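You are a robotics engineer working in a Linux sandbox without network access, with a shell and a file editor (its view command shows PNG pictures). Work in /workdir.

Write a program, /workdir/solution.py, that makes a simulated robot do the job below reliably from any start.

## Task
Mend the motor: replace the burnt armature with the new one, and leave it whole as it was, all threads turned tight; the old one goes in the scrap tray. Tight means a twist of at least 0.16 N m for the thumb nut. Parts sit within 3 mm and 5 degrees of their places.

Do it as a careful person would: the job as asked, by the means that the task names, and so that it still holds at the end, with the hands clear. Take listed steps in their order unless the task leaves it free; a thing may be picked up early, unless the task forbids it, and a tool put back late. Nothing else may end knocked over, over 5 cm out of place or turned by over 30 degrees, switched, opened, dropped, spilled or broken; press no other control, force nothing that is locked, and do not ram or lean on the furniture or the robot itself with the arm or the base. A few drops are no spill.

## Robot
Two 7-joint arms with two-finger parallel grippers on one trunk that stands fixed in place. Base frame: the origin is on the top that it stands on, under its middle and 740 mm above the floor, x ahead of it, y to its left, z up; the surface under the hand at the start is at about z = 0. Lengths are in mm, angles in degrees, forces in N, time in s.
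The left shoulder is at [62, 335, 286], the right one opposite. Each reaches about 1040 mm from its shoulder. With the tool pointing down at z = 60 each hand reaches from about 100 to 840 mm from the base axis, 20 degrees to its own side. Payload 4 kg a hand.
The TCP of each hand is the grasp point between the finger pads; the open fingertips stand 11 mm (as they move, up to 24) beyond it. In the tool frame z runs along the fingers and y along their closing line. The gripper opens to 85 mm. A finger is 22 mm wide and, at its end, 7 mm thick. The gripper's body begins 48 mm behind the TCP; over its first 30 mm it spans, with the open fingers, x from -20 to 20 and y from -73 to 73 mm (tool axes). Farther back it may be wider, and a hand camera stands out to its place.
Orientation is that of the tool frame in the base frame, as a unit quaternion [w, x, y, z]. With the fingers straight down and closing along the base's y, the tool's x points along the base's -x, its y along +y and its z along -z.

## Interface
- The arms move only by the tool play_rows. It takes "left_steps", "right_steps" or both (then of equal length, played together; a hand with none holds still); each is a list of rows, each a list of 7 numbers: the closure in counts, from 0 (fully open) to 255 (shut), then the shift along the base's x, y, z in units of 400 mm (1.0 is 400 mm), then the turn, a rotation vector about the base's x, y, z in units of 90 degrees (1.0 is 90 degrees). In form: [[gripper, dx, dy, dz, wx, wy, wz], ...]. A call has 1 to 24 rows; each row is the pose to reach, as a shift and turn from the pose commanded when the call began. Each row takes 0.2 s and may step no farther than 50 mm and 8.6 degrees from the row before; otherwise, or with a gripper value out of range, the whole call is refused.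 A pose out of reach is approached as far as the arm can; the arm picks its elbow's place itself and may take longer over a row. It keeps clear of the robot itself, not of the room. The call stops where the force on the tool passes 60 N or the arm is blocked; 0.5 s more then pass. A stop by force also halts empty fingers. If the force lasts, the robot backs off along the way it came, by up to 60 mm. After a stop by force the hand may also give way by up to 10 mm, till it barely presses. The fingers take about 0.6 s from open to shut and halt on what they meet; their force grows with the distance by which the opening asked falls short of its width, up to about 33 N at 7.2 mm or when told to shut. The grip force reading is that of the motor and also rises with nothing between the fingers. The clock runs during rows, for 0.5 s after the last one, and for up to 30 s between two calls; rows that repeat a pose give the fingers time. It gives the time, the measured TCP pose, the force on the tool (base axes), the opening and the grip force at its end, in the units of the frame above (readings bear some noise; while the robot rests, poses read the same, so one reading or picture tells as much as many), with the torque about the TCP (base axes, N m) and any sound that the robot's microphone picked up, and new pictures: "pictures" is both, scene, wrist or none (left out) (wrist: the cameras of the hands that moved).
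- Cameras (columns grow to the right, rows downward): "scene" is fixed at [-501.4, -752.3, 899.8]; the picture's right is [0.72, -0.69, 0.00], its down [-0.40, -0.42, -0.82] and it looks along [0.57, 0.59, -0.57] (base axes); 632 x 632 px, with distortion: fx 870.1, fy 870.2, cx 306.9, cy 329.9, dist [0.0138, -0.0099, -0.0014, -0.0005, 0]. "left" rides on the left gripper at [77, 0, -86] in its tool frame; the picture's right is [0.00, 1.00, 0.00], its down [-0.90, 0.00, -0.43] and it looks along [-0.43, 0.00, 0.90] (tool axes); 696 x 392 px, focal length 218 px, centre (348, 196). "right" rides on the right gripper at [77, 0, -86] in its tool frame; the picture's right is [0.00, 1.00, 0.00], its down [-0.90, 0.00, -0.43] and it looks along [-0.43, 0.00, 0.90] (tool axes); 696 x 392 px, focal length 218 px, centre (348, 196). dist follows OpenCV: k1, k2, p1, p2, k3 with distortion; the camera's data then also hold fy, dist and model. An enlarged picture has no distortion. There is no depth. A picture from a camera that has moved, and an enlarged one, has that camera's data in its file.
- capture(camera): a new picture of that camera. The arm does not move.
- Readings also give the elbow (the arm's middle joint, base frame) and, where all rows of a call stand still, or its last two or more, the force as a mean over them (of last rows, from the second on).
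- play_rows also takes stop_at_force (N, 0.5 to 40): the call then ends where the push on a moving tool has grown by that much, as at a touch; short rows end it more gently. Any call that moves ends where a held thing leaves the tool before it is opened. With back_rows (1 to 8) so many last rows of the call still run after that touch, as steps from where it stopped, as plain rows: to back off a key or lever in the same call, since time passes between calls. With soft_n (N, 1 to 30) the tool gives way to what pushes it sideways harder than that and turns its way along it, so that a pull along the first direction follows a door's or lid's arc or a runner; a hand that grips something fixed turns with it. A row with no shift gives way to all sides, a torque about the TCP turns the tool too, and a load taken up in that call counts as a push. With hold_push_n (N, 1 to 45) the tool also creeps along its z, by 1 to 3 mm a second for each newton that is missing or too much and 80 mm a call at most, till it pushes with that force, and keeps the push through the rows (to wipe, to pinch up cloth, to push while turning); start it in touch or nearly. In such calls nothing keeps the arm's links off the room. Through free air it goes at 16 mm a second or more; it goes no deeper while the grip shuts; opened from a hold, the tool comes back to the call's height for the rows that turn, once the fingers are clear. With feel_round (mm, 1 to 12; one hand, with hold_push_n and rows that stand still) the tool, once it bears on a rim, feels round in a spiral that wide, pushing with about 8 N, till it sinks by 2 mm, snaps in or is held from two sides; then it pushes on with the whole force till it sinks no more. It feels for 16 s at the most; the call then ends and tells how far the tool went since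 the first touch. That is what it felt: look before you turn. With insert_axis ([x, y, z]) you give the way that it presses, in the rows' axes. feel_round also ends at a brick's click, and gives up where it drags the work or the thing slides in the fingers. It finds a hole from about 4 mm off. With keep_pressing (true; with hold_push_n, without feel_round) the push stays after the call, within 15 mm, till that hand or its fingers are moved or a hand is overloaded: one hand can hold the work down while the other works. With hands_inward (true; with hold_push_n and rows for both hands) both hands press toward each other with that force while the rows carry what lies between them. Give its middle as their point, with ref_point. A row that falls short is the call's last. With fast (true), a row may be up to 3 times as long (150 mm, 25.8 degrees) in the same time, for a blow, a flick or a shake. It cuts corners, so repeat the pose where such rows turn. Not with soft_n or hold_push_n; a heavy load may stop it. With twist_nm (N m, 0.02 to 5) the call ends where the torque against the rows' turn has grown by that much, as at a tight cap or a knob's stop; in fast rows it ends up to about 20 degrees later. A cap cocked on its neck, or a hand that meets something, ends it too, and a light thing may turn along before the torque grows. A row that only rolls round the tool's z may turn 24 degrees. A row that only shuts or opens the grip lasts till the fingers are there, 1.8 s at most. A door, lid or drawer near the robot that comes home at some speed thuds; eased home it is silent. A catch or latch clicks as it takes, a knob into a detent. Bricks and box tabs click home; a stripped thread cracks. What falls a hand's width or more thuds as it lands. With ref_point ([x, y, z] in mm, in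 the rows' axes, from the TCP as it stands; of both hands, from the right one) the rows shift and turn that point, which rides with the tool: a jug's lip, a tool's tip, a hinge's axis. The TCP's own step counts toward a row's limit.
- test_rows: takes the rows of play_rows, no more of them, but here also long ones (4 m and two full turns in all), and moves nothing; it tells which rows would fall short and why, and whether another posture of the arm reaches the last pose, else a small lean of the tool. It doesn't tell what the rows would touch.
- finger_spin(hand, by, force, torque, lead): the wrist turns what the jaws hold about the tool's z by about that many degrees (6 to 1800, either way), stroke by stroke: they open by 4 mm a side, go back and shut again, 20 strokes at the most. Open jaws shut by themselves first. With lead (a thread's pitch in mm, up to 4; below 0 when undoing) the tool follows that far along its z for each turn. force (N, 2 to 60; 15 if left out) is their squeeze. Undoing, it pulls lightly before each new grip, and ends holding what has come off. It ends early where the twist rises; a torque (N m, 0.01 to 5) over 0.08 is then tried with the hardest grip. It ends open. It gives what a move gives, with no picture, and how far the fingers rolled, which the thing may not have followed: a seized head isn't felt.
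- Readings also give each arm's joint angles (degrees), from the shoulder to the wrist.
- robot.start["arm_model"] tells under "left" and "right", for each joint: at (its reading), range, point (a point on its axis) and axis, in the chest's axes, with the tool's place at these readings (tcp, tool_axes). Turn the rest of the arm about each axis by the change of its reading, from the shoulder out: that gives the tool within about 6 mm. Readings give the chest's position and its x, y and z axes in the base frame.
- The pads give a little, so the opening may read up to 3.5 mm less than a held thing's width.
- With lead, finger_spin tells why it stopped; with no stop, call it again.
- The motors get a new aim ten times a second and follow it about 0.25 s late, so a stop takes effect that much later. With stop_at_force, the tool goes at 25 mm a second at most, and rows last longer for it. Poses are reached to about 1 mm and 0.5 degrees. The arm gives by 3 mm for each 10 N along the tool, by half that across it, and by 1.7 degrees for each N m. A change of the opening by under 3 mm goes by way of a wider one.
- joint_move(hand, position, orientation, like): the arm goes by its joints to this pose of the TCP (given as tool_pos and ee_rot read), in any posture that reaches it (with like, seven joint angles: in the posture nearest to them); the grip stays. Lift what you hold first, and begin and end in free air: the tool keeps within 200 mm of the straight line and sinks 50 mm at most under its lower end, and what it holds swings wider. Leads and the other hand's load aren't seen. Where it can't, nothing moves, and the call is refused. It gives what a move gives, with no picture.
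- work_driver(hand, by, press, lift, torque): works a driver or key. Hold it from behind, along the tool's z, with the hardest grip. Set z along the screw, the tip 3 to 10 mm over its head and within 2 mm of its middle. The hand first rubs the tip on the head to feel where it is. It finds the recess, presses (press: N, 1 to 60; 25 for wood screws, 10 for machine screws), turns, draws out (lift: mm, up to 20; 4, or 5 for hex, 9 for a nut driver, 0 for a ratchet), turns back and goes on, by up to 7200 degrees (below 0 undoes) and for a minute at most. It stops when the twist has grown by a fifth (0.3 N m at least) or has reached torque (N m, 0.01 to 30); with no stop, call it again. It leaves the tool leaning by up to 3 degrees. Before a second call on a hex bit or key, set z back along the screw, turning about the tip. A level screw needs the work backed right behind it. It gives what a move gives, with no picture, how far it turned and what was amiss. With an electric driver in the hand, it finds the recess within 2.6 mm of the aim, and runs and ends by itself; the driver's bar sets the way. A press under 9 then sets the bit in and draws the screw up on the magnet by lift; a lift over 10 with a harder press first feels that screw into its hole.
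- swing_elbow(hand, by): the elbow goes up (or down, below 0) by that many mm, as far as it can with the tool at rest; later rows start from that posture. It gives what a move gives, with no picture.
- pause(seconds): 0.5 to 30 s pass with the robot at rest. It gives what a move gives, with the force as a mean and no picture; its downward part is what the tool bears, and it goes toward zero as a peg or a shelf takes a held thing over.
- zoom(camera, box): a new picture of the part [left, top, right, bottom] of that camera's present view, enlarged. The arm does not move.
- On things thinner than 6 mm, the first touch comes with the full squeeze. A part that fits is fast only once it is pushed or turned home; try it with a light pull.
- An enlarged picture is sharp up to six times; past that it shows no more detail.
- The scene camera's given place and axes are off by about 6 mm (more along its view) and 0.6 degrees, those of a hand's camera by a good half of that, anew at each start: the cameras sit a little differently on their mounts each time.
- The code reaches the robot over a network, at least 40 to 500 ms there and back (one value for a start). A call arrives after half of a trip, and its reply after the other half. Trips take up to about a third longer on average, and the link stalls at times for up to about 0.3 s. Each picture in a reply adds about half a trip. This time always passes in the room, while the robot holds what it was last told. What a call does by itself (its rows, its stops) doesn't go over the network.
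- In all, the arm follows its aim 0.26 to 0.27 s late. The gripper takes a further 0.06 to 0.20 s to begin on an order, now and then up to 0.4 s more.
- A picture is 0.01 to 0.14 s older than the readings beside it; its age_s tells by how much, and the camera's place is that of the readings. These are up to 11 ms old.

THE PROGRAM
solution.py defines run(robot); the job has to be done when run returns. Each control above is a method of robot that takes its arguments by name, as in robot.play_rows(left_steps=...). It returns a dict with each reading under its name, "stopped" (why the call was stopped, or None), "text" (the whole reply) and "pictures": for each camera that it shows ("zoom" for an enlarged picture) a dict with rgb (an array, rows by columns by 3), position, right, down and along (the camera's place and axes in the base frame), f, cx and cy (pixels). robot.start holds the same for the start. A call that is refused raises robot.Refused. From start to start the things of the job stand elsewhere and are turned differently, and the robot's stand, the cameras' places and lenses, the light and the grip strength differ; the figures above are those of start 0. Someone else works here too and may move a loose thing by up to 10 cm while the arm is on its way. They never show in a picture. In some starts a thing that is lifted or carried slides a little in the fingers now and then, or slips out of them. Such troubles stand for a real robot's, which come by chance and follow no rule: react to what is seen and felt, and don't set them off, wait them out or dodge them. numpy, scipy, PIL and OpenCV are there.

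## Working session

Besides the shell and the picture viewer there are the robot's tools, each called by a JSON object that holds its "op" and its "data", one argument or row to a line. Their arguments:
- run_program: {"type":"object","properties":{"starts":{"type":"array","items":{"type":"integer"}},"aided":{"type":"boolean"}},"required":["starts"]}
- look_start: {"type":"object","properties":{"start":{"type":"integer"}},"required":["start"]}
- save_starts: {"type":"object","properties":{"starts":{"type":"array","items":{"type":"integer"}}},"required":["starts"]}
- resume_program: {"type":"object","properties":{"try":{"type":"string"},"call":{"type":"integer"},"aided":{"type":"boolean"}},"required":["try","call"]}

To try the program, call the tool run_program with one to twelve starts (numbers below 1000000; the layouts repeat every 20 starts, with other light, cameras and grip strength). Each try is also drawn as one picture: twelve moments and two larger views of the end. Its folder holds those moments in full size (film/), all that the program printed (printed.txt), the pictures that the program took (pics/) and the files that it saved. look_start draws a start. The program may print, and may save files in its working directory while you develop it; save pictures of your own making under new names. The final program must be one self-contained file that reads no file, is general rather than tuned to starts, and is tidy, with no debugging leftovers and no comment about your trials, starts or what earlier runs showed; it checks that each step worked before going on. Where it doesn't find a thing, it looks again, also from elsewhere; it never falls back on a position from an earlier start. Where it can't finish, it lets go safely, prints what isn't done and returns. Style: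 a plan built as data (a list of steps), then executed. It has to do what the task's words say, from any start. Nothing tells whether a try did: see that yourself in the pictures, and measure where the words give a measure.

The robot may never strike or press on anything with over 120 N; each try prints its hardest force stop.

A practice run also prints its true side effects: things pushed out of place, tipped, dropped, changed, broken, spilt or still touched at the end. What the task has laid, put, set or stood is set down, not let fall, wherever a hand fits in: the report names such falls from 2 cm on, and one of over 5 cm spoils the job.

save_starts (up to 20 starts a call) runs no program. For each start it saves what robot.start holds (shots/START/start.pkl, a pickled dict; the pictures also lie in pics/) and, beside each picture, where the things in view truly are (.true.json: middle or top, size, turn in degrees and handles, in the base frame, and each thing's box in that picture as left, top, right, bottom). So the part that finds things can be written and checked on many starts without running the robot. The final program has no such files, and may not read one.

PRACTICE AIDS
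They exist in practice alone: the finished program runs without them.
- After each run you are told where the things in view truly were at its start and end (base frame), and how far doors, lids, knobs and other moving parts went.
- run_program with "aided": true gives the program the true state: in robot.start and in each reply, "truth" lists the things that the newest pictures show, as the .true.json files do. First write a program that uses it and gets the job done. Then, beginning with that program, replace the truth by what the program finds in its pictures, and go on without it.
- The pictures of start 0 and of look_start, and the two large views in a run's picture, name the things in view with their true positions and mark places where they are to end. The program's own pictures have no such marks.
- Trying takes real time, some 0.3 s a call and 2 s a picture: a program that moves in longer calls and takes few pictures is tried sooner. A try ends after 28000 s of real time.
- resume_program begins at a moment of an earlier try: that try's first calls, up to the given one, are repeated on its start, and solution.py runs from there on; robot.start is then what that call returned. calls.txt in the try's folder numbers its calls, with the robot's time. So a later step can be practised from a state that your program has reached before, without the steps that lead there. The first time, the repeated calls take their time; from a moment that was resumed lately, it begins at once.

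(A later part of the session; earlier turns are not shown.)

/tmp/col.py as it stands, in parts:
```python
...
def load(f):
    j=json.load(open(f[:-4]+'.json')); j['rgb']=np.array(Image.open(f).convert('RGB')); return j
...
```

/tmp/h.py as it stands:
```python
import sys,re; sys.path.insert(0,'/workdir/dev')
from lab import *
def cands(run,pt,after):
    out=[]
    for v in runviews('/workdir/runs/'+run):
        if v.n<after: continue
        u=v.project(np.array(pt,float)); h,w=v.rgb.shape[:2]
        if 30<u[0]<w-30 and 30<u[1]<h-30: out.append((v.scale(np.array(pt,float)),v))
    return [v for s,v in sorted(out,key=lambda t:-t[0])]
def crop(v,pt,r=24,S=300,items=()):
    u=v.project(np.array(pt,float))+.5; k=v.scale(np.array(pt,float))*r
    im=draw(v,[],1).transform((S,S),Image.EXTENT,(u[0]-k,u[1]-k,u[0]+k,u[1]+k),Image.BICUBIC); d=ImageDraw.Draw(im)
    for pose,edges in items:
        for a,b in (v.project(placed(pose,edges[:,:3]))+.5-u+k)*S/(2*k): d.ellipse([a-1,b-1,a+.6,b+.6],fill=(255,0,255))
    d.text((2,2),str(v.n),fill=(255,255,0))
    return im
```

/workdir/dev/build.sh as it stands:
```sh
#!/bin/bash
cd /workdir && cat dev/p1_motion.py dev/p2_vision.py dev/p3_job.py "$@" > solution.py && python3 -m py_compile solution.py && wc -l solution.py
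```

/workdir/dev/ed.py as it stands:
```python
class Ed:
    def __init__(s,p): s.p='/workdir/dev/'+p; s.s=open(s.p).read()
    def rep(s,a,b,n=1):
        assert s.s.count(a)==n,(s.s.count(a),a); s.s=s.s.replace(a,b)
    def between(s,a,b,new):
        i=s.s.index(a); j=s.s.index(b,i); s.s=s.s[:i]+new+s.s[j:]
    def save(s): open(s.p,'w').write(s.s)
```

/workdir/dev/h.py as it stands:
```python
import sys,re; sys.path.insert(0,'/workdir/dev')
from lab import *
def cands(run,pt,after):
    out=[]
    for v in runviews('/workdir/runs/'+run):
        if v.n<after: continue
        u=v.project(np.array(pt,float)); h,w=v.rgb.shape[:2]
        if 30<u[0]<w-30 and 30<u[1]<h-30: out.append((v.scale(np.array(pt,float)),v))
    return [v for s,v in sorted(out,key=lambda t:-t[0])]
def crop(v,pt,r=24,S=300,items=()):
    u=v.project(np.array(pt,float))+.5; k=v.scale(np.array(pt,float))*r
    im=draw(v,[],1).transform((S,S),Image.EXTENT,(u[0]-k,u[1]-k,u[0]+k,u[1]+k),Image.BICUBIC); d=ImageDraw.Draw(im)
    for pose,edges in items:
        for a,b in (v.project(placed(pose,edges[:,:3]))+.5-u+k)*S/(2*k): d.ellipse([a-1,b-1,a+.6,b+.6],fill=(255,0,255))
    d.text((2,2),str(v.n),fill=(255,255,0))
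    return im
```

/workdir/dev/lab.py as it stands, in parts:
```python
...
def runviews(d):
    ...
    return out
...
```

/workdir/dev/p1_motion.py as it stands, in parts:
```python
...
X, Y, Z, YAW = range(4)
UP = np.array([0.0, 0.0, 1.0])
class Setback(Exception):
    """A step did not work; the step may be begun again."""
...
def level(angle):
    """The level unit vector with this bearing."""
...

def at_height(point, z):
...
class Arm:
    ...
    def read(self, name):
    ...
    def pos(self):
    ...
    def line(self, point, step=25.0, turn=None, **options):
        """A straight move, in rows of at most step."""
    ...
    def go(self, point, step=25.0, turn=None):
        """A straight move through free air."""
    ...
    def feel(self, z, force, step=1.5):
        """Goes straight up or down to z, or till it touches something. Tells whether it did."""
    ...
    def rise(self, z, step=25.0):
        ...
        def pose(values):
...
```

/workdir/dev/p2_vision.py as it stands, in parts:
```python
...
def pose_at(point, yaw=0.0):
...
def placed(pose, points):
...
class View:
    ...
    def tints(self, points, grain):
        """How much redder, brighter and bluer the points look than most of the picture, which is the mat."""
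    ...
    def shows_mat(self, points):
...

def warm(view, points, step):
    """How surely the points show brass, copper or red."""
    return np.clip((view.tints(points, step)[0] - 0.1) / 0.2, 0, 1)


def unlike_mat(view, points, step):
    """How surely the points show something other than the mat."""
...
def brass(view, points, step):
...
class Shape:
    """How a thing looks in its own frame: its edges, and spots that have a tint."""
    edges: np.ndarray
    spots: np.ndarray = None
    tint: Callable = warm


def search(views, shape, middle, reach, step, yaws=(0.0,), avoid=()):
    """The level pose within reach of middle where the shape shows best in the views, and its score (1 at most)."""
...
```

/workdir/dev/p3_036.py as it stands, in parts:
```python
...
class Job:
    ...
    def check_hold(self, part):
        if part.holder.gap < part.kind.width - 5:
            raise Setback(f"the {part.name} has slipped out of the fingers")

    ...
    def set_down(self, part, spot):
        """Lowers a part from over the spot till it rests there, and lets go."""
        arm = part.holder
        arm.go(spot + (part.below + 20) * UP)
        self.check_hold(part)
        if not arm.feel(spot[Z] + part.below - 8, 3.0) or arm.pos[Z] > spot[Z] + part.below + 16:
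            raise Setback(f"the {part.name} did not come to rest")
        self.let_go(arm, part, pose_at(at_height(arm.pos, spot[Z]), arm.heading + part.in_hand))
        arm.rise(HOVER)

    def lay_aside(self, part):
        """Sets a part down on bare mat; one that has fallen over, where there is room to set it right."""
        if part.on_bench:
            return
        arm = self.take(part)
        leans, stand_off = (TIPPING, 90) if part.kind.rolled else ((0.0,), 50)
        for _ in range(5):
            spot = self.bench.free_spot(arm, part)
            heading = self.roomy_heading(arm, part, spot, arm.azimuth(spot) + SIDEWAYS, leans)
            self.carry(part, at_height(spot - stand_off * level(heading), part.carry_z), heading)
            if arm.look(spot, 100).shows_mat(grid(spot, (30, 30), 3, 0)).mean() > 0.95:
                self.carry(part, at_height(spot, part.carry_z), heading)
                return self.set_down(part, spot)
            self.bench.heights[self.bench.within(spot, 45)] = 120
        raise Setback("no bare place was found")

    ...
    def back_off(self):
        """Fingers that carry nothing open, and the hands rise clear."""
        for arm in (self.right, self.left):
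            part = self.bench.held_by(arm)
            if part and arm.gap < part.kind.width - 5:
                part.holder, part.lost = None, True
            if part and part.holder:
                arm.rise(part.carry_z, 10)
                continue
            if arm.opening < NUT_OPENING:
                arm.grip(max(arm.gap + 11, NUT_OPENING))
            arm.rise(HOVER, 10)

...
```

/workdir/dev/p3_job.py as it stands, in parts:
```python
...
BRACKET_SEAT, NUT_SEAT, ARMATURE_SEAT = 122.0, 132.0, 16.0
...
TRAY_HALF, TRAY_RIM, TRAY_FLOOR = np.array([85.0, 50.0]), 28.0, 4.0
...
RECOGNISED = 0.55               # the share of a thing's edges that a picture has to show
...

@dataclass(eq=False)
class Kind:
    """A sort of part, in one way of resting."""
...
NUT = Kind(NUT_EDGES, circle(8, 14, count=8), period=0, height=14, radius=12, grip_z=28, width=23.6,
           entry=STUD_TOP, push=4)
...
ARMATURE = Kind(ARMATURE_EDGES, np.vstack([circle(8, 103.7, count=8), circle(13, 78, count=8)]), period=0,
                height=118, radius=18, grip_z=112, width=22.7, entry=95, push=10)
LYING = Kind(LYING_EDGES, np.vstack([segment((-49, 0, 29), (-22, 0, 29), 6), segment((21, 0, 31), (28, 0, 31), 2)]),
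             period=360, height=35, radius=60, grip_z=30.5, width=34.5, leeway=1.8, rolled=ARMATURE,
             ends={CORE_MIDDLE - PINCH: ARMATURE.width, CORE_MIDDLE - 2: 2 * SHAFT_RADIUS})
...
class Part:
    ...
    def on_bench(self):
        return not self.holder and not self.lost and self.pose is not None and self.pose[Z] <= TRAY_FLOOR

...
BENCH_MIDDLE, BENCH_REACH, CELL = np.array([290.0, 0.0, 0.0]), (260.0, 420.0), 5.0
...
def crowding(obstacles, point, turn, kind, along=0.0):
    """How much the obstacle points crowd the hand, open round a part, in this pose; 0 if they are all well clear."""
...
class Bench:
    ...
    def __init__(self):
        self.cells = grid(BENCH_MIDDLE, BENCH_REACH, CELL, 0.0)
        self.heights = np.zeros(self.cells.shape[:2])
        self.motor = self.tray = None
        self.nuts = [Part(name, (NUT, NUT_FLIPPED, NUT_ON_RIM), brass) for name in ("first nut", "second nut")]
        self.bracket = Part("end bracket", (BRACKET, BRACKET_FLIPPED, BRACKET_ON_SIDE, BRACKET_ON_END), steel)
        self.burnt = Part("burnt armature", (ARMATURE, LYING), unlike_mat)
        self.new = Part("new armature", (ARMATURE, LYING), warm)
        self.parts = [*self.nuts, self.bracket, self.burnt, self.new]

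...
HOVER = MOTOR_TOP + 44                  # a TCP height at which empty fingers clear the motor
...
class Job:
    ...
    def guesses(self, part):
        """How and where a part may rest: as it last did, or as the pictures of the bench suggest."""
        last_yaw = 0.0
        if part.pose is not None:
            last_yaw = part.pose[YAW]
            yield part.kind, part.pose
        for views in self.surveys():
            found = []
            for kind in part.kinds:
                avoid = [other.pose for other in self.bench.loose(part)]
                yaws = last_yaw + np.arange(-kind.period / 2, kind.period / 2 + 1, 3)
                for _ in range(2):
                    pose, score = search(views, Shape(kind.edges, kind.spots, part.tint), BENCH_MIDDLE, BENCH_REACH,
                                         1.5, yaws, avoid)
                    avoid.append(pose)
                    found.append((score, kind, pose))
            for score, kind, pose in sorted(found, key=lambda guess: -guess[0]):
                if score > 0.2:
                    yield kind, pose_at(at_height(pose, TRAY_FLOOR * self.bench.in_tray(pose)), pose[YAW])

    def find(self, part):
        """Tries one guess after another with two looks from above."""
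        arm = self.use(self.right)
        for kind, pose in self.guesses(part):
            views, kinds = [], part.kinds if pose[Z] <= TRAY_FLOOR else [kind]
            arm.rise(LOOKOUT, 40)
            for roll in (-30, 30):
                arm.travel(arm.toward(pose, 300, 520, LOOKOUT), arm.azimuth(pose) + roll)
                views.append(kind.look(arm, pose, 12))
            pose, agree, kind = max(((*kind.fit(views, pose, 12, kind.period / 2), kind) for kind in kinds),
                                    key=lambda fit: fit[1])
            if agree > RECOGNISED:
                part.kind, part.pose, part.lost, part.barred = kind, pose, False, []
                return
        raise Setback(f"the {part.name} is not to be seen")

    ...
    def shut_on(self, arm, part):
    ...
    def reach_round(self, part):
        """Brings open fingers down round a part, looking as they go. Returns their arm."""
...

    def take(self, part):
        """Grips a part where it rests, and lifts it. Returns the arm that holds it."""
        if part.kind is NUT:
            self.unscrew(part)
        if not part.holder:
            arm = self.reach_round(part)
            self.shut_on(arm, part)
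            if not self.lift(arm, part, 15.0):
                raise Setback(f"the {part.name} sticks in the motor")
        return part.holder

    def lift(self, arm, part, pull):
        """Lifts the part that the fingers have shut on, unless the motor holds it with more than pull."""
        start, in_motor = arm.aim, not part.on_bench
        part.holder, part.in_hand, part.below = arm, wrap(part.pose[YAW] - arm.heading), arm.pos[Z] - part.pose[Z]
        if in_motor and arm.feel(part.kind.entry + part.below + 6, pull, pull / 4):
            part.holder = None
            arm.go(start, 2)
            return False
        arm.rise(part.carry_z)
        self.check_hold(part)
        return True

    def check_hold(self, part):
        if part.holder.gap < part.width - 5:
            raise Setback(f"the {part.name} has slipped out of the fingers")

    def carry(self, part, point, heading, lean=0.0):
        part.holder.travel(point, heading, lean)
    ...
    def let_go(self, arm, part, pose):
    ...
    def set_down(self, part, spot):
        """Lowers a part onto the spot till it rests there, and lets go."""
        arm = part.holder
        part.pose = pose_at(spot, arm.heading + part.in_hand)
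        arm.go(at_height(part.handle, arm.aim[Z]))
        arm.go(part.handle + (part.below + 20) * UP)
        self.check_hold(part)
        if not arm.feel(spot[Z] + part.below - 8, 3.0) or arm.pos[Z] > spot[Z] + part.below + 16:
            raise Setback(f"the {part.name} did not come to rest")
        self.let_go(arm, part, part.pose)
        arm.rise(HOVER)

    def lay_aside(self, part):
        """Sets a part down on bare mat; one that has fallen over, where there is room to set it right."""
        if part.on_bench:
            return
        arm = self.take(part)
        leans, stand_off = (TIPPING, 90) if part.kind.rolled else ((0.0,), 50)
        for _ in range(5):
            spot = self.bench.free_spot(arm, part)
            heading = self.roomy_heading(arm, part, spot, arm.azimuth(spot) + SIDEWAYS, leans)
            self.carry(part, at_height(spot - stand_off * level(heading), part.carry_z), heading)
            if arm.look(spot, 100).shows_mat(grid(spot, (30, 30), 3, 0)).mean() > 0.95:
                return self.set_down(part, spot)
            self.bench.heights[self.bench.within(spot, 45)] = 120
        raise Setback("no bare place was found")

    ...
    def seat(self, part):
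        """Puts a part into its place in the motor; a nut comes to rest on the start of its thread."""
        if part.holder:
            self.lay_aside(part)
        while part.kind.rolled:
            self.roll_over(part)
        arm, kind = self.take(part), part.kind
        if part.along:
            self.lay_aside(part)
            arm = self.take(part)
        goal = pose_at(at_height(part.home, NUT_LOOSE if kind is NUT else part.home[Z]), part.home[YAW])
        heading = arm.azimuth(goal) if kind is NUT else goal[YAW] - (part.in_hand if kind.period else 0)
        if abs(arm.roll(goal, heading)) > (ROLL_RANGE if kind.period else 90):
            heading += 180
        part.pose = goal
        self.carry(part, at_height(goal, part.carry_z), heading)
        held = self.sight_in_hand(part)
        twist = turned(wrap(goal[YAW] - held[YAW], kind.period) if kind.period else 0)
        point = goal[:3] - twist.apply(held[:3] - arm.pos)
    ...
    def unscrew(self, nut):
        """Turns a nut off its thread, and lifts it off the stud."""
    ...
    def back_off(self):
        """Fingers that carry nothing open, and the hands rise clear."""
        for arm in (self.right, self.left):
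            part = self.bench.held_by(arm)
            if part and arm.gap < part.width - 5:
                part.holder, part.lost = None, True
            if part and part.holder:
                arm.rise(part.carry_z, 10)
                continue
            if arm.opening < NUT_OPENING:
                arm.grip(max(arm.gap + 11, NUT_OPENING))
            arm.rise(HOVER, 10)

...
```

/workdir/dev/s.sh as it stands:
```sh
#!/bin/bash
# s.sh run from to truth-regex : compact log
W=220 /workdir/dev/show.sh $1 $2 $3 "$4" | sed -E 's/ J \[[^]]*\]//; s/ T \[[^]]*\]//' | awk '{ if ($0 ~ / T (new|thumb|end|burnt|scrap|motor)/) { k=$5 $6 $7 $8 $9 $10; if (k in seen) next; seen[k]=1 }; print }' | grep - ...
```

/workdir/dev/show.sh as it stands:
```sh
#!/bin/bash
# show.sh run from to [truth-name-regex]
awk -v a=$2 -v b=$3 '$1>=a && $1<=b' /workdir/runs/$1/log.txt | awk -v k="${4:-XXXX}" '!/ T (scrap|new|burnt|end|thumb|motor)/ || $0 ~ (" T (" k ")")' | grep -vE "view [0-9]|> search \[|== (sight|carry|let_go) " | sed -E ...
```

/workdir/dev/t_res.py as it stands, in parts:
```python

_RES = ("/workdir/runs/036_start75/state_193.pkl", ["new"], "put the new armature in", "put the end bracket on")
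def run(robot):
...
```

```bash
cd /workdir && dev/s.sh 038_start75 17 124 "new arm|burnt" | grep -vE "best_grip|== descend" | head -120
```

```text
 17 590.1 T new armature [284, -39, 17] 12.0 90
 17 590.1 T burnt armature [363, 25, 21] -179.0 90
 17 590.1 > refine [[291.53, -45.66, 0, -78], 0.28]
 17 590.1 > refine [[285.72, -46.19, 0, -77.64], 0.86]
 17 590.1 found new armature LYING [285.7, -46.2, 0, -77.6]
 17 590.1 #### STEP put the new armature in
 17 590.1 == seat ['new armature']
 17 590.1 == roll_over ['new armature']
 18 592.3 r 4 [296.5, -95.2, 187.7] F [0.2, -0.1, -0.6] gap 23.9 0.1 
 19 592.3 > refine [[286.15, -46.81, 0, -77.95], 0.99]
 20 593.7 r 1 [297, -95.9, 189.8] F [0.1, 0.3, -0.4] gap 23.9 0.0 
 21 599.2 r 24 6.0 [297, -96.4, 94.6] F [-0.3, -0.2, -0.8] gap 23.9 0.0 
 22 601.4 r 7 6.0 [296.9, -96.5, 66.8] F [-0.4, 0.2, -0.2] gap 23.9 0.0 
 23 601.4 > refine [[286.29, -46.57, 0, -78.03], 0.92]
 24 604.5 r 10 6.0 [297, -96.2, 30.8] F [-0.1, -0.1, -0.7] gap 23.9 0.1 
 25 605.5 r 1 [297.6, -94.9, 32] F [-0.4, 0.7, -0.3] gap 23.9 0.1 
 26 606.4 r 1 [295.9, -95.9, 30.6] F [0.3, -0.3, 0.5] gap 23.9 0.0 
 27 607.4 r 1 [296.2, -95.9, 30.8] F [0.4, 0.6, -0.7] gap 23.9 0.1 
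 28 608.4 r 1 [296.2, -95.9, 30.8] F [0.4, -0.1, -0.1] gap 23.9 0.1 
 29 609.3 r 1 [297.4, -95, 30.9] F [-0.3, -0.1, 0.6] gap 23.9 0.1 
 30 610.5 r 1 [297.2, -95.1, 30.9] F [-0.4, 0.3, 0.2] gap 11.9 0.2 
 30 610.5 == shut_on ['right', 'new armature']
 31 611.6 r 1 [297.2, -95.1, 30.8] F [-0.4, 0, 0] gap 7.5 32.5 
 31 611.6 T new armature [285, -39, 17] 12.0 90
 31 611.6 == lift ['right', 'new armature', '']
 32 613.8 r 7 [297.3, -96.1, 193.5] F [-0.3, -0.6, -4] gap 7.5 32.5 
 32 613.8 T new armature [287, -46, 155] 80.0 119
 32 613.8 == lay_aside ['new armature']
 32 613.8 == roomy_heading ['right', 'new armature', '', '', '']
 33 616.1 r 6 [355.8, -246.3, 192] F [0.2, -0.1, -4.2] gap 7.5 32.6 
 33 616.1 T new armature [355, -195, 154] 69.0 119
 34 616.1 == roomy_heading ['right', 'new armature', '', '', '']
 35 618.4 r 6 [389.8, -395, 193] F [0.8, 0, -2.2] gap 7.5 32.6 
 35 618.4 T new armature [373, -346, 155] 86.0 119
 36 618.4 == roomy_heading ['right', 'new armature', '', '', '']
 37 621.2 r 8 [300.8, -208.3, 192.7] F [-0.3, 0.3, -2.9] gap 7.5 32.5 
 37 621.2 T new armature [288, -158, 155] 82.0 118
 38 621.2 T new armature [288, -159, 155] 82.0 118
 38 621.2 == roomy_heading ['right', 'new armature', '', '', '']
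 39 626.1 r 19 [139.4, -43.3, 192.5] F [1.1, 0.9, -3] gap 7.5 32.6 
 39 626.1 T new armature [191, -44, 155] -22.0 119
 40 626.1 == roomy_heading ['right', 'new armature', '', '', '']
 41 628.4 r 7 [108.2, 99.1, 193.7] F [-1.3, -0.1, 0.4] gap 0.0 26.5 stopped in row 7 (right hand): the held thing left the tool; the commanded pose is
 41 628.4 T new armature [-14, 143, 18] -25.0 90
 41 628.4 !! carry Setback('what the right hand held has slipped out')
 41 628.4 == recover []
 42 629.8 r 1 [110, 97.6, 193.8] F [0.3, -0.3, 0.1] gap 34.8 0.0 ['heard: thud, thud']
 42 629.8 T new armature [-427, 185, -723] 95.0 90
 42 629.8 == find ['new armature']
 43 631.1 r 3 [109.9, 96.9, 299] F [-0.6, 1.4, -0.6] gap 34.8 0.0 
 44 633.6 r 9 [288.6, -48.2, 300.1] F [-1.1, 0.1, 0.6] gap 34.8 0.1 
 46 636.9 r 11 [287.3, -47.2, 300.3] F [-0.5, 0.4, -0.6] gap 34.8 0.1 
 47 636.9 > refine [[273.35, -50.34, 0, -78.03], 0.05]
 47 636.9 > refine [[295.37, -42.17, 0, -89.66], 0.16]
 48 638.8 r 3 [286.6, -47, 380.1] F [1, 0.5, -1.6] gap 34.8 0.1 
 49 642.3 joint r 0 [463.8, -401.7, 380] F [0.7, -0.5, -0.4] gap 34.8 0.2 
 50 644.8 r 9 [308.9, -250, 339.1] F [0.5, 0.3, -0.3] gap 34.8 0.0 
 52 647.5 r 8 [252.9, -47.7, 339.3] F [-0.5, 0, 0] gap 34.8 0.1 
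 54 650.0 r 7 [253.8, 148.8, 339.3] F [-0.3, -0.2, 0.6] gap 34.8 0.0 
 56 662.4 r 6 [363, 34.4, 301.7] F [0.8, -0.1, -0.2] gap 34.8 0.1 
 58 665.8 r 11 [363.2, 33, 299.9] F [0.2, 0.1, 0] gap 34.8 0.1 
 59 665.8 > refine [[365.86, 35.74, 4, 89.97], 0.28]
 59 665.8 > refine [[362.62, 32.96, 4, 90.79], 0.68]
 59 665.8 found new armature LYING [362.6, 33, 4, 90.8]
 59 665.8 == seat ['new armature']
 59 665.8 == roll_over ['new armature']
 60 667.9 r 4 [363.9, 33.1, 190.3] F [0.3, -0.5, -0.1] gap 50.9 0.0 
 61 667.9 > refine [[363.42, 32.4, 4, 90.55], 0.81]
 62 669.3 r 1 [363.5, 32.9, 190.6] F [0.5, -0.3, 0.3] gap 50.9 0.1 
 63 674.8 r 24 6.0 [362.5, 32.6, 93.9] F [-0.2, 0.3, -1.1] gap 50.9 0.0 
 64 676.8 r 6 6.0 [363.5, 31.6, 71.3] F [-0.3, 0.4, -0.3] gap 50.9 0.0 
 65 676.8 > refine [[363.1, 32.86, 4, 90.43], 0.68]
 66 679.6 r 10 6.0 [363.8, 32.5, 48.6] F [-0.5, -0.9, 1.9] gap 50.9 0.1 stopped in row 9 (right hand): the force on the tool changed by as much as was
 66 679.6 !! descend Setback('the hand met something at the new armature')
 66 679.6 == recover []
 67 683.5 r 15 [362.7, 32.6, 188.9] F [0.2, -0.5, -0.1] gap 50.9 0.0 
 67 683.5 == seat ['new armature']
 67 683.5 == roll_over ['new armature']
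 68 684.7 r 2 [362.3, -10.7, 188.9] F [0.3, -0.4, -0.9] gap 38.9 0.0 
 69 684.7 > refine [[362.96, 32.39, 4, 90.75], 0.77]
 70 686.0 r 1 [363, -12, 189.5] F [-0.6, 0.6, -1] gap 38.9 0.1 
 71 691.6 r 24 6.0 [363.6, -13, 95.2] F [0.1, 0.2, -0.6] gap 38.9 0.1 
 72 693.6 r 6 6.0 [363.3, -13.1, 71] F [0.4, 0.8, -0.2] gap 38.9 0.2 
 73 693.6 > refine [[362.88, 32.74, 4, 90.48], 0.74]
 74 696.8 r 10 6.0 [363.1, -12.7, 34.4] F [0, -0.6, -1.4] gap 38.9 0.0 
 75 697.8 r 1 [363, -12.7, 33.7] F [0.2, 0.6, -0.5] gap 38.9 0.1 
 76 698.7 r 1 [363.2, -11.6, 35] F [0.1, -0.3, -0.7] gap 38.9 0.1 
 77 699.7 r 1 [363.9, -13.2, 34.7] F [-0.9, -0.4, -0.2] gap 38.9 0.0 
 78 700.6 r 1 [363.9, -13.2, 34.8] F [0.1, 0.5, 0.3] gap 38.9 0.0 
 79 701.6 r 1 [363, -12.7, 34.8] F [0.2, 0.7, 1] gap 38.9 0.1 
 80 702.8 r 1 [363.1, -12.7, 34.9] F [0.4, 0.5, 0.8] gap 26.7 0.0 
 80 702.8 == shut_on ['right', 'new armature']
 81 704.1 r 1 [363.2, -12.7, 34.9] F [-0.2, -0.4, -0.2] gap 22.4 32.6 
 81 704.1 T burnt armature [363, 25, 21] -180.0 90
 81 704.1 == lift ['right', 'new armature', '']
 82 706.3 r 7 [362.9, -11.5, 192.3] F [-0.5, 0.4, -3] gap 22.4 32.9 
 82 706.3 T burnt armature [362, 26, 178] -178.0 90
 82 706.3 == lay_aside ['new armature']
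 82 706.3 == roomy_heading ['right', 'new armature', '', '', '']
 83 708.9 r 9 [334.8, -243.3, 191] F [0.8, -1, -3.3] gap 22.4 32.6 
 83 708.9 T burnt armature [333, -206, 177] -177.0 90
 84 708.9 == roomy_heading ['right', 'new armature', '', '', '']
 85 714.9 r 24 [202.6, 27.4, 192] F [-0.4, 0.1, -3.4] gap 22.4 33.2 
 85 714.9 T burnt armature [227, 0, 178] 43.0 90
 86 715.8 r 1 [201.4, 28.6, 192.3] F [-0.6, 0, -3.7] gap 22.4 32.6 
 86 715.8 T burnt armature [225, 0, 178] 41.0 90
 87 715.8 == roomy_heading ['right', 'new armature', '', '', '']
 88 719.4 r 11 [330.5, -226.1, 191.8] F [0.4, 0.2, -3.9] gap 22.4 33.2 
 88 719.4 T burnt armature [342, -261, 178] 19.0 90
 89 719.4 == roomy_heading ['right', 'new armature', '', '', '']
 90 724.5 r 20 [86.7, 153.2, 191.2] F [1, 0.5, -3.4] gap 22.4 32.8 
 90 724.5 T burnt armature [123, 144, 177] 78.0 90
 91 724.5 == roomy_heading ['right', 'new armature', '', '', '']
 92 730.4 r 24 [230.9, -119.6, 193.3] F [-0.1, -0.5, -3.6] gap 22.4 32.6 
 92 730.4 T burnt armature [209, -90, 179] -142.0 90
 93 731.3 r 1 [231.1, -120.3, 193.4] F [0.1, 0.1, -3.6] gap 22.4 32.6 
 93 731.3 T burnt armature [208, -91, 179] -142.0 90
 94 731.3 T burnt armature [208, -91, 180] -143.0 90
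 94 731.3 !! lay_aside Setback('no bare place was found')
 94 731.3 == recover []
```

View /workdir/runs/038_start75/film.png

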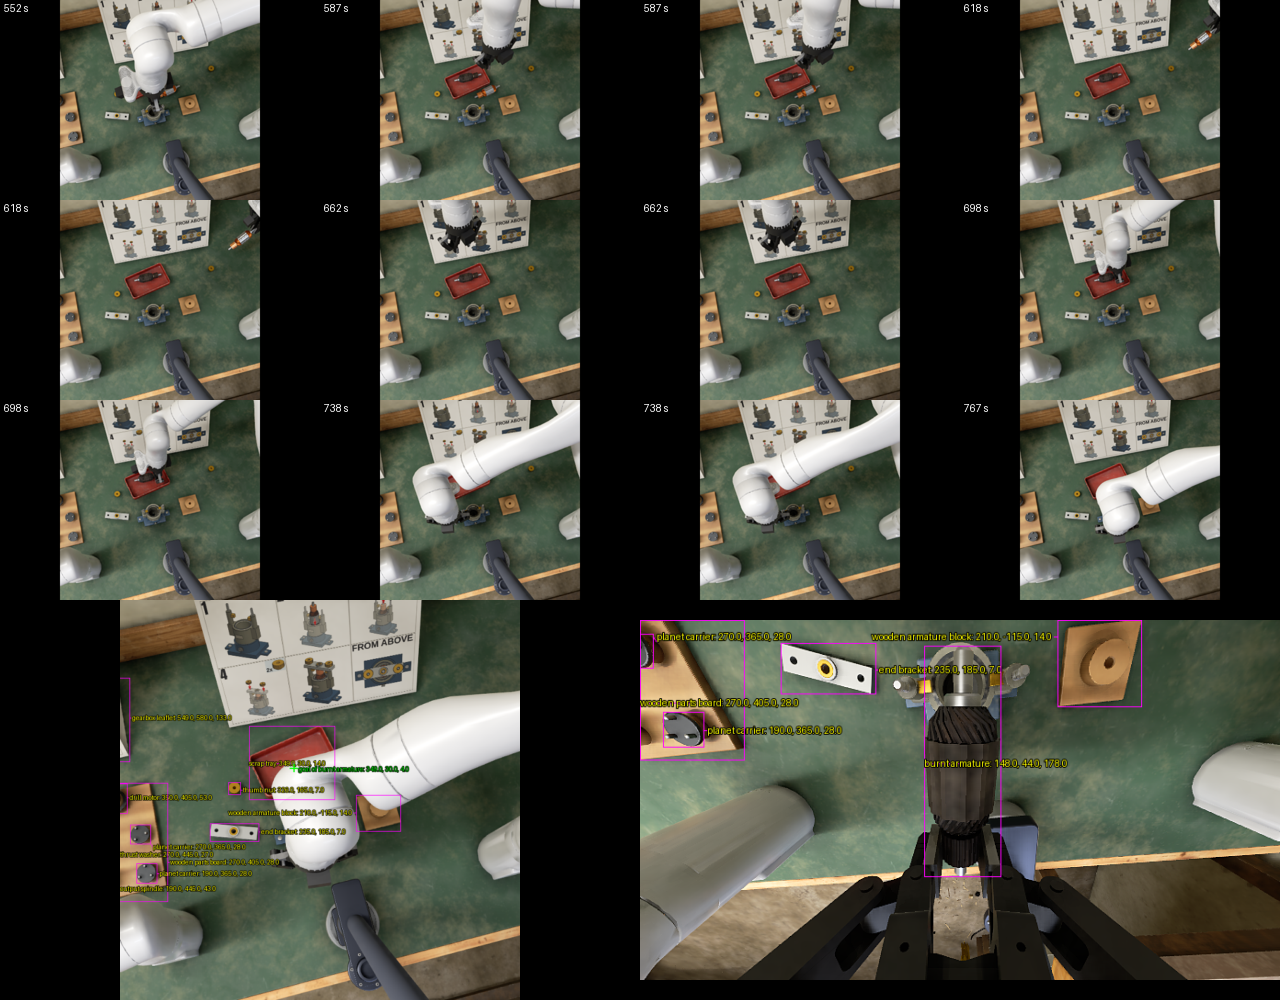

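```bash
cd /workdir
cat > /tmp/b.py <<'E'
exec(open('/workdir/dev/h.py').read())
st=pickle.load(open('/workdir/runs/036_start75/state_193.pkl','rb')); print(repr(st['parts'][3]['pose'][2]))
for d in sorted(glob.glob('/workdir/runs/036_*')+glob.glob('/workdir/runs/026_*')):
    L=open(d+'/log.txt').read()
    vs=runviews(d); out={}
    for m in re.finditer(r'(\d+)\s+\S+\s+found (new|burnt) armature (\w+) (\[.*\])',L):
        v=[v for v in vs if v.n==int(m[1])]
        if not v: continue
        k=globals()[m[3]]; P=placed(np.array(eval(m[4])),k.spots[:,:3])[None]
        out.setdefault(m[2]+m[3][:3],[]).append((float(np.nanmean(warm(v[0],P,1.5))),float(np.nanmean(brass(v[0],P,1.5)))))
    print(d[-11:],{k:np.round(x,2).tolist()[:2] for k,x in out.items()})
E
python3 /tmp/b.py
```

```text
np.float64(4.0000000000000036)
026_start60 {}
026_start62 {}
026_start64 {}
026_start65 {}
026_start66 {}
026_start67 {}
026_start68 {}
026_start71 {}
036_start74 {'newARM': [[0.98, 0.83], [0.96, 0.83]], 'burntLYI': [[0.25, 0.0]]}
036_start75 {'newARM': [[1.0, 0.84], [1.0, 0.84]], 'burntLYI': [[0.3, 0.0]], 'newLYI': [[1.0, 0.88]]}
036_start76 {'newARM': [[0.94, 0.85], [0.94, 0.85]], 'burntLYI': [[0.26, 0.0]]}
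036_start77 {'newARM': [[0.97, 0.83], [0.96, 0.82]], 'burntLYI': [[0.42, 0.0]]}
036_start78 {'newARM': [[1.0, 0.83], [1.0, 0.84]], 'burntLYI': [[0.44, 0.0]]}
036_start79 {'newARM': [[0.96, 0.88], [0.96, 0.88]], 'burntARM': [[0.92, 0.0]], 'burntLYI': [[0.35, 0.0]], 'newLYI': [[1.0, 0.81], [0.99, 0.88]]}
036_start80 {'newARM': [[0.96, 0.94], [0.96, 0.93]], 'burntARM': [[0.92, 0.0]], 'burntLYI': [[0.04, 0.0]]}
036_start81 {'newARM': [[0.96, 0.63], [0.96, 0.66]], 'burntARM': [[0.92, 0.0]], 'burntLYI': [[0.12, 0.0]]}
```

```bash
cd /workdir && cat > /tmp/b.py <<'E'
exec(open('/workdir/dev/h.py').read())
for d in sorted(glob.glob('/workdir/runs/036_*')+glob.glob('/workdir/runs/026_*')+glob.glob('/workdir/runs/017_*')):
    if not os.path.exists(d+'/views.pkl'): continue
    vs=[v for v in runviews(d) if abs(v.tcp[2]-340)<4]
    vs=vs[3:6]
    if len(vs)<3: continue
    row=[]
    for tint in (warm,brass):
        av=[]
        for _ in range(2):
            p,s=search(vs,Shape(ARMATURE.edges,ARMATURE.spots,tint),BENCH_MIDDLE,BENCH_REACH,1.5,(0.,),av); av.append(p); row.append((p[:2].round().tolist(),round(s,2)))
    print(d[-11:],row)
E
python3 /tmp/b.py
```

```text
017_start40 [([124.0, -172.0], 0.65), ([238.0, -206.0], 0.21), ([124.0, -172.0], 0.42), ([257.0, -183.0], 0.09)]
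017_start41 [([227.0, -288.0], 0.67), ([228.0, 248.0], 0.23), ([227.0, -288.0], 0.61), ([234.0, -274.0], 0.15)]
017_start42 [([190.0, -196.0], 0.73), ([184.0, 64.0], 0.25), ([190.0, -196.0], 0.53), ([184.0, 64.0], 0.16)]
017_start43 [([114.0, -124.0], 0.64), ([185.0, 64.0], 0.25), ([114.0, -124.0], 0.39), ([185.0, 64.0], 0.16)]
017_start44 [([110.0, -176.0], 0.55), ([185.0, 64.0], 0.24), ([110.0, -176.0], 0.34), ([185.0, 64.0], 0.14)]
017_start45 [([191.0, -180.0], 0.73), ([215.0, 33.0], 0.19), ([191.0, -180.0], 0.56), ([185.0, 66.0], 0.1)]
017_start47 [([296.0, -141.0], 0.76), ([185.0, 64.0], 0.22), ([296.0, -141.0], 0.54), ([185.0, 26.0], 0.13)]
017_start48 [([136.0, -12.0], 0.68), ([226.0, 332.0], 0.24), ([136.0, -10.0], 0.37), ([184.0, -32.0], 0.11)]
017_start49 [([272.0, -138.0], 0.66), ([238.0, -204.0], 0.23), ([272.0, -138.0], 0.5), ([185.0, -87.0], 0.12)]
017_start50 [([263.0, -124.0], 0.57), ([236.0, -206.0], 0.21), ([263.0, -124.0], 0.42), ([184.0, -88.0], 0.14)]
017_start51 [([142.0, -80.0], 0.67), ([238.0, -204.0], 0.22), ([142.0, -78.0], 0.44), ([184.0, -87.0], 0.13)]
017_start54 [([294.0, 8.0], 0.58), ([224.0, 328.0], 0.23), ([294.0, 8.0], 0.38), ([185.0, 9.0], 0.1)]
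026_start60 [([124.0, -171.0], 0.65), ([227.0, 231.0], 0.22), ([124.0, -171.0], 0.37), ([184.0, -82.0], 0.11)]
026_start62 [([190.0, -198.0], 0.69), ([254.0, 159.0], 0.2), ([191.0, -198.0], 0.49), ([180.0, 64.0], 0.1)]
026_start64 [([110.0, -174.0], 0.6), ([184.0, 69.0], 0.24), ([110.0, -174.0], 0.35), ([184.0, 69.0], 0.14)]
026_start65 [([190.0, -180.0], 0.69), ([215.0, 36.0], 0.19), ([191.0, -180.0], 0.49), ([184.0, 69.0], 0.11)]
026_start66 [([239.0, -160.0], 0.66), ([215.0, 87.0], 0.19), ([239.0, -160.0], 0.51), ([180.0, 124.0], 0.11)]
026_start67 [([296.0, -142.0], 0.64), ([180.0, 70.0], 0.22), ([296.0, -142.0], 0.5), ([180.0, 64.0], 0.12)]
026_start68 [([136.0, -12.0], 0.68), ([226.0, 268.0], 0.24), ([137.0, -12.0], 0.41), ([184.0, -28.0], 0.11)]
026_start71 [([142.0, -80.0], 0.29), ([227.0, 240.0], 0.24), ([142.0, -78.0], 0.14), ([184.0, -81.0], 0.11)]
036_start74 [([294.0, 8.0], 0.46), ([216.0, -3.0], 0.18), ([294.0, 8.0], 0.39), ([185.0, -27.0], 0.12)]
036_start75 [([306.0, -122.0], 0.59), ([360.0, 57.0], 0.21), ([306.0, -122.0], 0.42), ([184.0, 28.0], 0.09)]
036_start76 [([101.0, -129.0], 0.55), ([227.0, 242.0], 0.23), ([101.0, -129.0], 0.3), ([184.0, -81.0], 0.1)]
036_start77 [([120.0, -10.0], 0.68), ([184.0, 27.0], 0.17), ([120.0, -10.0], 0.39), ([184.0, 27.0], 0.09)]
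036_start78 [([292.0, -124.0], 0.6), ([227.0, 242.0], 0.22), ([292.0, -124.0], 0.51), ([184.0, -82.0], 0.12)]
036_start79 [([142.0, -111.0], 0.53), ([184.0, 69.0], 0.21), ([142.0, -111.0], 0.34), ([184.0, 69.0], 0.12)]
036_start80 [([124.0, -172.0], 0.62), ([228.0, 236.0], 0.24), ([124.0, -172.0], 0.37), ([184.0, -84.0], 0.1)]
036_start81 [([227.0, -288.0], 0.74), ([228.0, 238.0], 0.24), ([227.0, -288.0], 0.61), ([184.0, -82.0], 0.1)]
```

```bash
cd /workdir && cat > /tmp/b.py <<'E'
exec(open('/workdir/dev/h.py').read())
def copper(view,points,step):
    redder,_,bluer=view.tints(points,step)
    return np.clip((redder-2*bluer-0.45)/0.3,0,1)
for d in sorted(glob.glob('/workdir/runs/036_*')+glob.glob('/workdir/runs/026_*')):
    allv=runviews(d)
    vs=[v for v in allv if abs(v.tcp[2]-340)<4][3:6]
    row=[]; av=[]
    for _ in range(2):
        p,s=search(vs,Shape(ARMATURE.edges,ARMATURE.spots,copper),BENCH_MIDDLE,BENCH_REACH,1.5,(0.,),av); av.append(p); row.append(round(s,2))
    L=open(d+'/log.txt').read(); out={}
    for m in re.finditer(r'(\d+)\s+\S+\s+found (new|burnt|first|second|end) \w+ (\w+) (\[.*\])',L):
        v=[v for v in allv if v.n==int(m[1])]
        if not v: continue
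        k=globals()[m[3]]; P=placed(np.array(eval(m[4])),k.spots[:,:3])[None]
        f={'new':copper,'burnt':lambda *a:unlike_mat(*a)*(1-copper(*a)),'end':steel}.get(m[2],copper)
        out.setdefault(m[2][:3]+m[3][-3:],[]).append(round(float(np.nanmean(f(v[0],P,1.5))),2))
        if m[2]=='burnt': out.setdefault('(cu)',[]).append(round(float(np.nanmean(copper(v[0],P,1.5))),2))
    print(d[-11:],row,{k:x[:2] for k,x in out.items()})
E
python3 /tmp/b.py
```

```text
026_start60 [0.53, 0.15] {}
026_start62 [0.61, 0.11] {}
026_start64 [0.5, 0.15] {}
026_start65 [0.6, 0.13] {}
026_start66 [0.59, 0.11] {}
026_start67 [0.52, 0.14] {}
026_start68 [0.62, 0.12] {}
026_start71 [0.2, 0.15] {}
036_start74 [0.43, 0.12] {'newURE': [0.94, 0.94], 'firNUT': [1.0, 1.0], 'endKET': [1.0, 1.0], 'burING': [0.88], '(cu)': [0.0], 'firRIM': [0.97, 0.97]}
036_start75 [0.47, 0.13] {'newURE': [0.94, 0.94], 'firNUT': [1.0], 'burING': [1.0], '(cu)': [0.0], 'newING': [1.0]}
036_start76 [0.39, 0.15] {'newURE': [0.91, 0.93], 'firNUT': [1.0], 'burING': [1.0], '(cu)': [0.0], 'secNUT': [1.0]}
036_start77 [0.61, 0.13] {'newURE': [0.92, 0.91], 'burING': [1.0], '(cu)': [0.0], 'endKET': [1.0], 'firNUT': [1.0]}
036_start78 [0.53, 0.16] {'newURE': [0.94, 0.95], 'firPED': [1.0], 'endKET': [1.0, 1.0], 'burING': [1.0], '(cu)': [0.0]}
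036_start79 [0.45, 0.14] {'newURE': [0.91, 0.9], 'firNUT': [1.0], 'secNUT': [1.0], 'endEND': [0.0, 0.0], 'burURE': [1.0], '(cu)': [0.0, 0.0], 'burING': [1.0], 'newING': [1.0, 0.89]}
036_start80 [0.51, 0.15] {'newURE': [0.94, 0.94], 'firNUT': [1.0], 'endKET': [1.0], 'burURE': [0.99], '(cu)': [0.01, 0.0], 'burING': [0.25]}
036_start81 [0.71, 0.14] {'newURE': [0.86, 0.92], 'secNUT': [1.0], 'burURE': [1.0], '(cu)': [0.0, 0.0], 'burING': [0.62]}
```

```bash
cd /workdir && sed -i 's/np.clip((redder-2\*bluer-0.45)\/0.3,0,1)/np.clip((redder\/4-bluer-0.12)\/0.15,0,1)/; s/lambda \*a:unlike_mat(\*a)\*(1-copper(\*a))/lambda *a:1-copper(*a)/' /tmp/b.py && python3 /tmp/b.py
```

```text
026_start60 [0.53, 0.15] {}
026_start62 [0.62, 0.12] {}
026_start64 [0.5, 0.15] {}
026_start65 [0.6, 0.13] {}
026_start66 [0.6, 0.11] {}
026_start67 [0.52, 0.15] {}
026_start68 [0.62, 0.12] {}
026_start71 [0.2, 0.16] {}
036_start74 [0.43, 0.13] {'newURE': [0.94, 0.94], 'firNUT': [1.0, 1.0], 'endKET': [1.0, 1.0], 'burING': [1.0], '(cu)': [0.0], 'firRIM': [0.41, 0.41]}
036_start75 [0.47, 0.12] {'newURE': [0.93, 0.93], 'firNUT': [1.0], 'burING': [1.0], '(cu)': [0.0], 'newING': [1.0]}
036_start76 [0.4, 0.16] {'newURE': [0.9, 0.93], 'firNUT': [1.0], 'burING': [0.99], '(cu)': [0.01], 'secNUT': [1.0]}
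036_start77 [0.61, 0.13] {'newURE': [0.92, 0.91], 'burING': [1.0], '(cu)': [0.0], 'endKET': [1.0], 'firNUT': [1.0]}
036_start78 [0.53, 0.16] {'newURE': [0.94, 0.95], 'firPED': [1.0], 'endKET': [1.0, 1.0], 'burING': [0.98], '(cu)': [0.02]}
036_start79 [0.45, 0.14] {'newURE': [0.9, 0.9], 'firNUT': [1.0], 'secNUT': [1.0], 'endEND': [0.0, 0.0], 'burURE': [1.0], '(cu)': [0.0, 0.0], 'burING': [1.0], 'newING': [1.0, 0.92]}
036_start80 [0.51, 0.16] {'newURE': [0.94, 0.94], 'firNUT': [1.0], 'endKET': [1.0], 'burURE': [0.98], '(cu)': [0.02, 0.0], 'burING': [1.0]}
036_start81 [0.71, 0.15] {'newURE': [0.88, 0.93], 'secNUT': [1.0], 'burURE': [0.99], '(cu)': [0.01, 0.0], 'burING': [1.0]}
```

```bash
cd /workdir && python3 - <<'E'
import sys; sys.path.insert(0,'dev')
from ed import Ed
e=Ed('p2_vision.py')
e.between('def warm(view','@dataclass\nclass Shape','''# Tints: each tells how surely the points show it, from 0 to 1.

def red(view, points, step):
    return np.clip((view.tints(points, step)[0] - 0.1) / 0.2, 0, 1)


def golden(view, points, step):
    """Brass or bright copper."""
    redder, _, bluer = view.tints(points, step)
    return np.clip((redder / 4 - bluer - 0.12) / 0.15, 0, 1)


def dull(view, points, step):
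    return 1 - golden(view, points, step)


def steely(view, points, step):
    return ~view.shows_mat(points) * np.clip((0.4 - view.tints(points, step)[0]) / 0.1, 0, 1)


''')
e.rep("    tint: Callable = warm\n","    tint: Callable = red\n")
e.save()
e=Ed('p3_job.py')
e.rep("NUT_ON_RIM), brass)","NUT_ON_RIM), golden)")
e.rep("BRACKET_ON_END), steel)","BRACKET_ON_END), steely)")
e.rep("(ARMATURE, LYING), unlike_mat)","(ARMATURE, LYING), dull)")
e.rep("(ARMATURE, LYING), warm)","(ARMATURE, LYING), golden)")
e.rep("self.pose is not None and self.pose[Z] <= TRAY_FLOOR","self.pose is not None and self.pose[Z] < ARMATURE_SEAT")
e.rep("part.kinds if pose[Z] <= TRAY_FLOOR else [kind]","part.kinds if pose[Z] < ARMATURE_SEAT else [kind]")
e.rep("                if score > 0.2:\n","                if score > 0.15:\n")
e.rep('''            if agree > RECOGNISED:
                part.kind, part.pose''','''            tint = np.nan_to_num([part.tint(view, placed(pose, kind.spots[:, :3])[None], 1.5) for view in views])
            if agree > RECOGNISED and tint.mean() > 0.55:
                part.kind, part.pose''')
# held parts are always gripped in the middle
e.rep("if part.holder.gap < part.width - 5:","if part.holder.gap < part.kind.width - 5:")
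e.rep("if part and arm.gap < part.width - 5:","if part and arm.gap < part.kind.width - 5:")
e.rep('''        if part.along:
            self.lay_aside(part)
            arm = self.take(part)
''','')
e.between('''        """Lowers a part onto the spot''','''        arm.rise(HOVER)

    def lay_aside''','''        """Lowers a part from over the spot till it rests there, and lets go."""
        arm = part.holder
        arm.go(spot + (part.below + 20) * UP)
        self.check_hold(part)
        if not arm.feel(spot[Z] + part.below - 8, 3.0) or arm.pos[Z] > spot[Z] + part.below + 16:
            raise Setback(f"the {part.name} did not come to rest")
        self.let_go(arm, part, pose_at(at_height(arm.pos, spot[Z]), arm.heading + part.in_hand))
''')
e.rep('''                return self.set_down(part, spot)''','''                self.carry(part, at_height(spot, part.carry_z), heading)
                return self.set_down(part, spot)''')
e.between('''    def take(self, part):''','''    def lift(self''','''    def take(self, part):
        """Grips a part where it rests, and lifts it. Returns the arm that holds it."""
        if part.kind is NUT:
            self.unscrew(part)
        if part.holder:
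            return part.holder
        for _ in range(3):
            arm = self.reach_round(part)
            self.shut_on(arm, part)
            if part.along:
                self.pull_clear(arm, part)
            elif self.lift(arm, part, 15.0):
                return arm
        raise Setback(f"the {part.name} does not come free")

    def pull_clear(self, arm, part):
        """Draws a part that is gripped by an end along the bench, to where the hand has more room."""
        obstacles, middle = self.bench.obstacles(part), part.pose[:3] + part.kind.grip_z * UP
        shift = min((50 * level(way) for way in range(0, 360, 15)),
                    key=lambda by: sum(crowding(obstacles, point + share * by, arm.aim_turn, part.kind)
                                       for point in (middle, arm.aim) for share in (0.3, 0.6, 1)))
        part.lost = True
        arm.line(arm.aim + shift + 2 * UP, 4, stop_at_force=10.0)
        self.let_go(arm, part, pose_at(part.pose[:3] + at_height(arm.pos - part.handle, 0), part.pose[YAW]))
        arm.rise(HOVER)
        self.find(part)

''')
e.save()
E
grep -n "warm\|unlike_mat" dev/p[123]_[mvj]*.py; dev/build.sh dev/hook.py dev/t_res.py
```

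```text
1422 solution.py
```

{"op": "resume_program", "data": {
  "try": "036_start75",
  "call": 217,
  "aided": true
}}

```text
start 75: the program ran to its end; ended at 786 s after 121 calls; force stops 0; side effects: none; picture: runs/039_start75/film.png
truly, at the start (base frame, mm): new armature middle [307.0, -123.0, 59.0], turned -29.0 degrees; end bracket middle [200.0, 40.0, 129.0], turned -90.0 degrees; thumb nut middle [200.0, 76.0, 139.0], turned -90.0 degrees; thumb nut middle [200.0, 4.0, 139.0], turned -90.0 degrees; burnt armature middle [200.0, 40.0, 75.0], turned -90.0 degrees; scrap tray top [349.0, 30.0, 4.0], turned -168.0 degrees; motor leaflet middle [554.0, -65.0, 133.0], turned -92.0 degrees; scrap tray middle [349.0, 30.0, 14.0], turned -168.0 degrees; wooden armature block middle [210.0, -115.0, 14.0], turned -90.0 degrees; drill motor middle [350.0, 405.0, 53.0], turned 90.0 degrees; planet carrier middle [270.0, 365.0, 28.0], turned 140.0 degrees
truly, at the end (base frame, mm): new armature middle [200.0, 40.0, 75.0], turned 133.0 degrees; end bracket middle [235.0, 185.0, 7.0], turned -109.0 degrees; thumb nut middle [341.0, -250.0, 7.0], turned 2.0 degrees; thumb nut middle [326.0, 165.0, 7.0], turned -87.0 degrees; burnt armature middle [375.0, 25.0, 21.0], turned -173.0 degrees; scrap tray top [360.0, 29.0, 4.0], turned -162.0 degrees; wooden armature block middle [210.0, -115.0, 14.0], turned -90.0 degrees; scrap tray middle [360.0, 29.0, 14.0], turned -162.0 degrees; drill motor middle [350.0, 405.0, 53.0], turned 90.0 degrees; gearbox leaflet middle [549.0, 580.0, 133.0], turned -90.0 degrees; planet carrier middle [190.0, 365.0, 28.0], turned 115.0 degrees; planet carrier middle [270.0, 365.0, 28.0], turned 140.0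 degrees; motor leaflet middle [554.0, -65.0, 133.0], turned -92.0 degrees; thrust washer middle [270.0, 445.0, 27.0], turned 90.0 degrees; wooden parts board middle [270.0, 405.0, 28.0], turned -90.0 degrees; output spindle middle [190.0, 445.0, 43.0], turned 90.0 degrees
put the new armature in True
```

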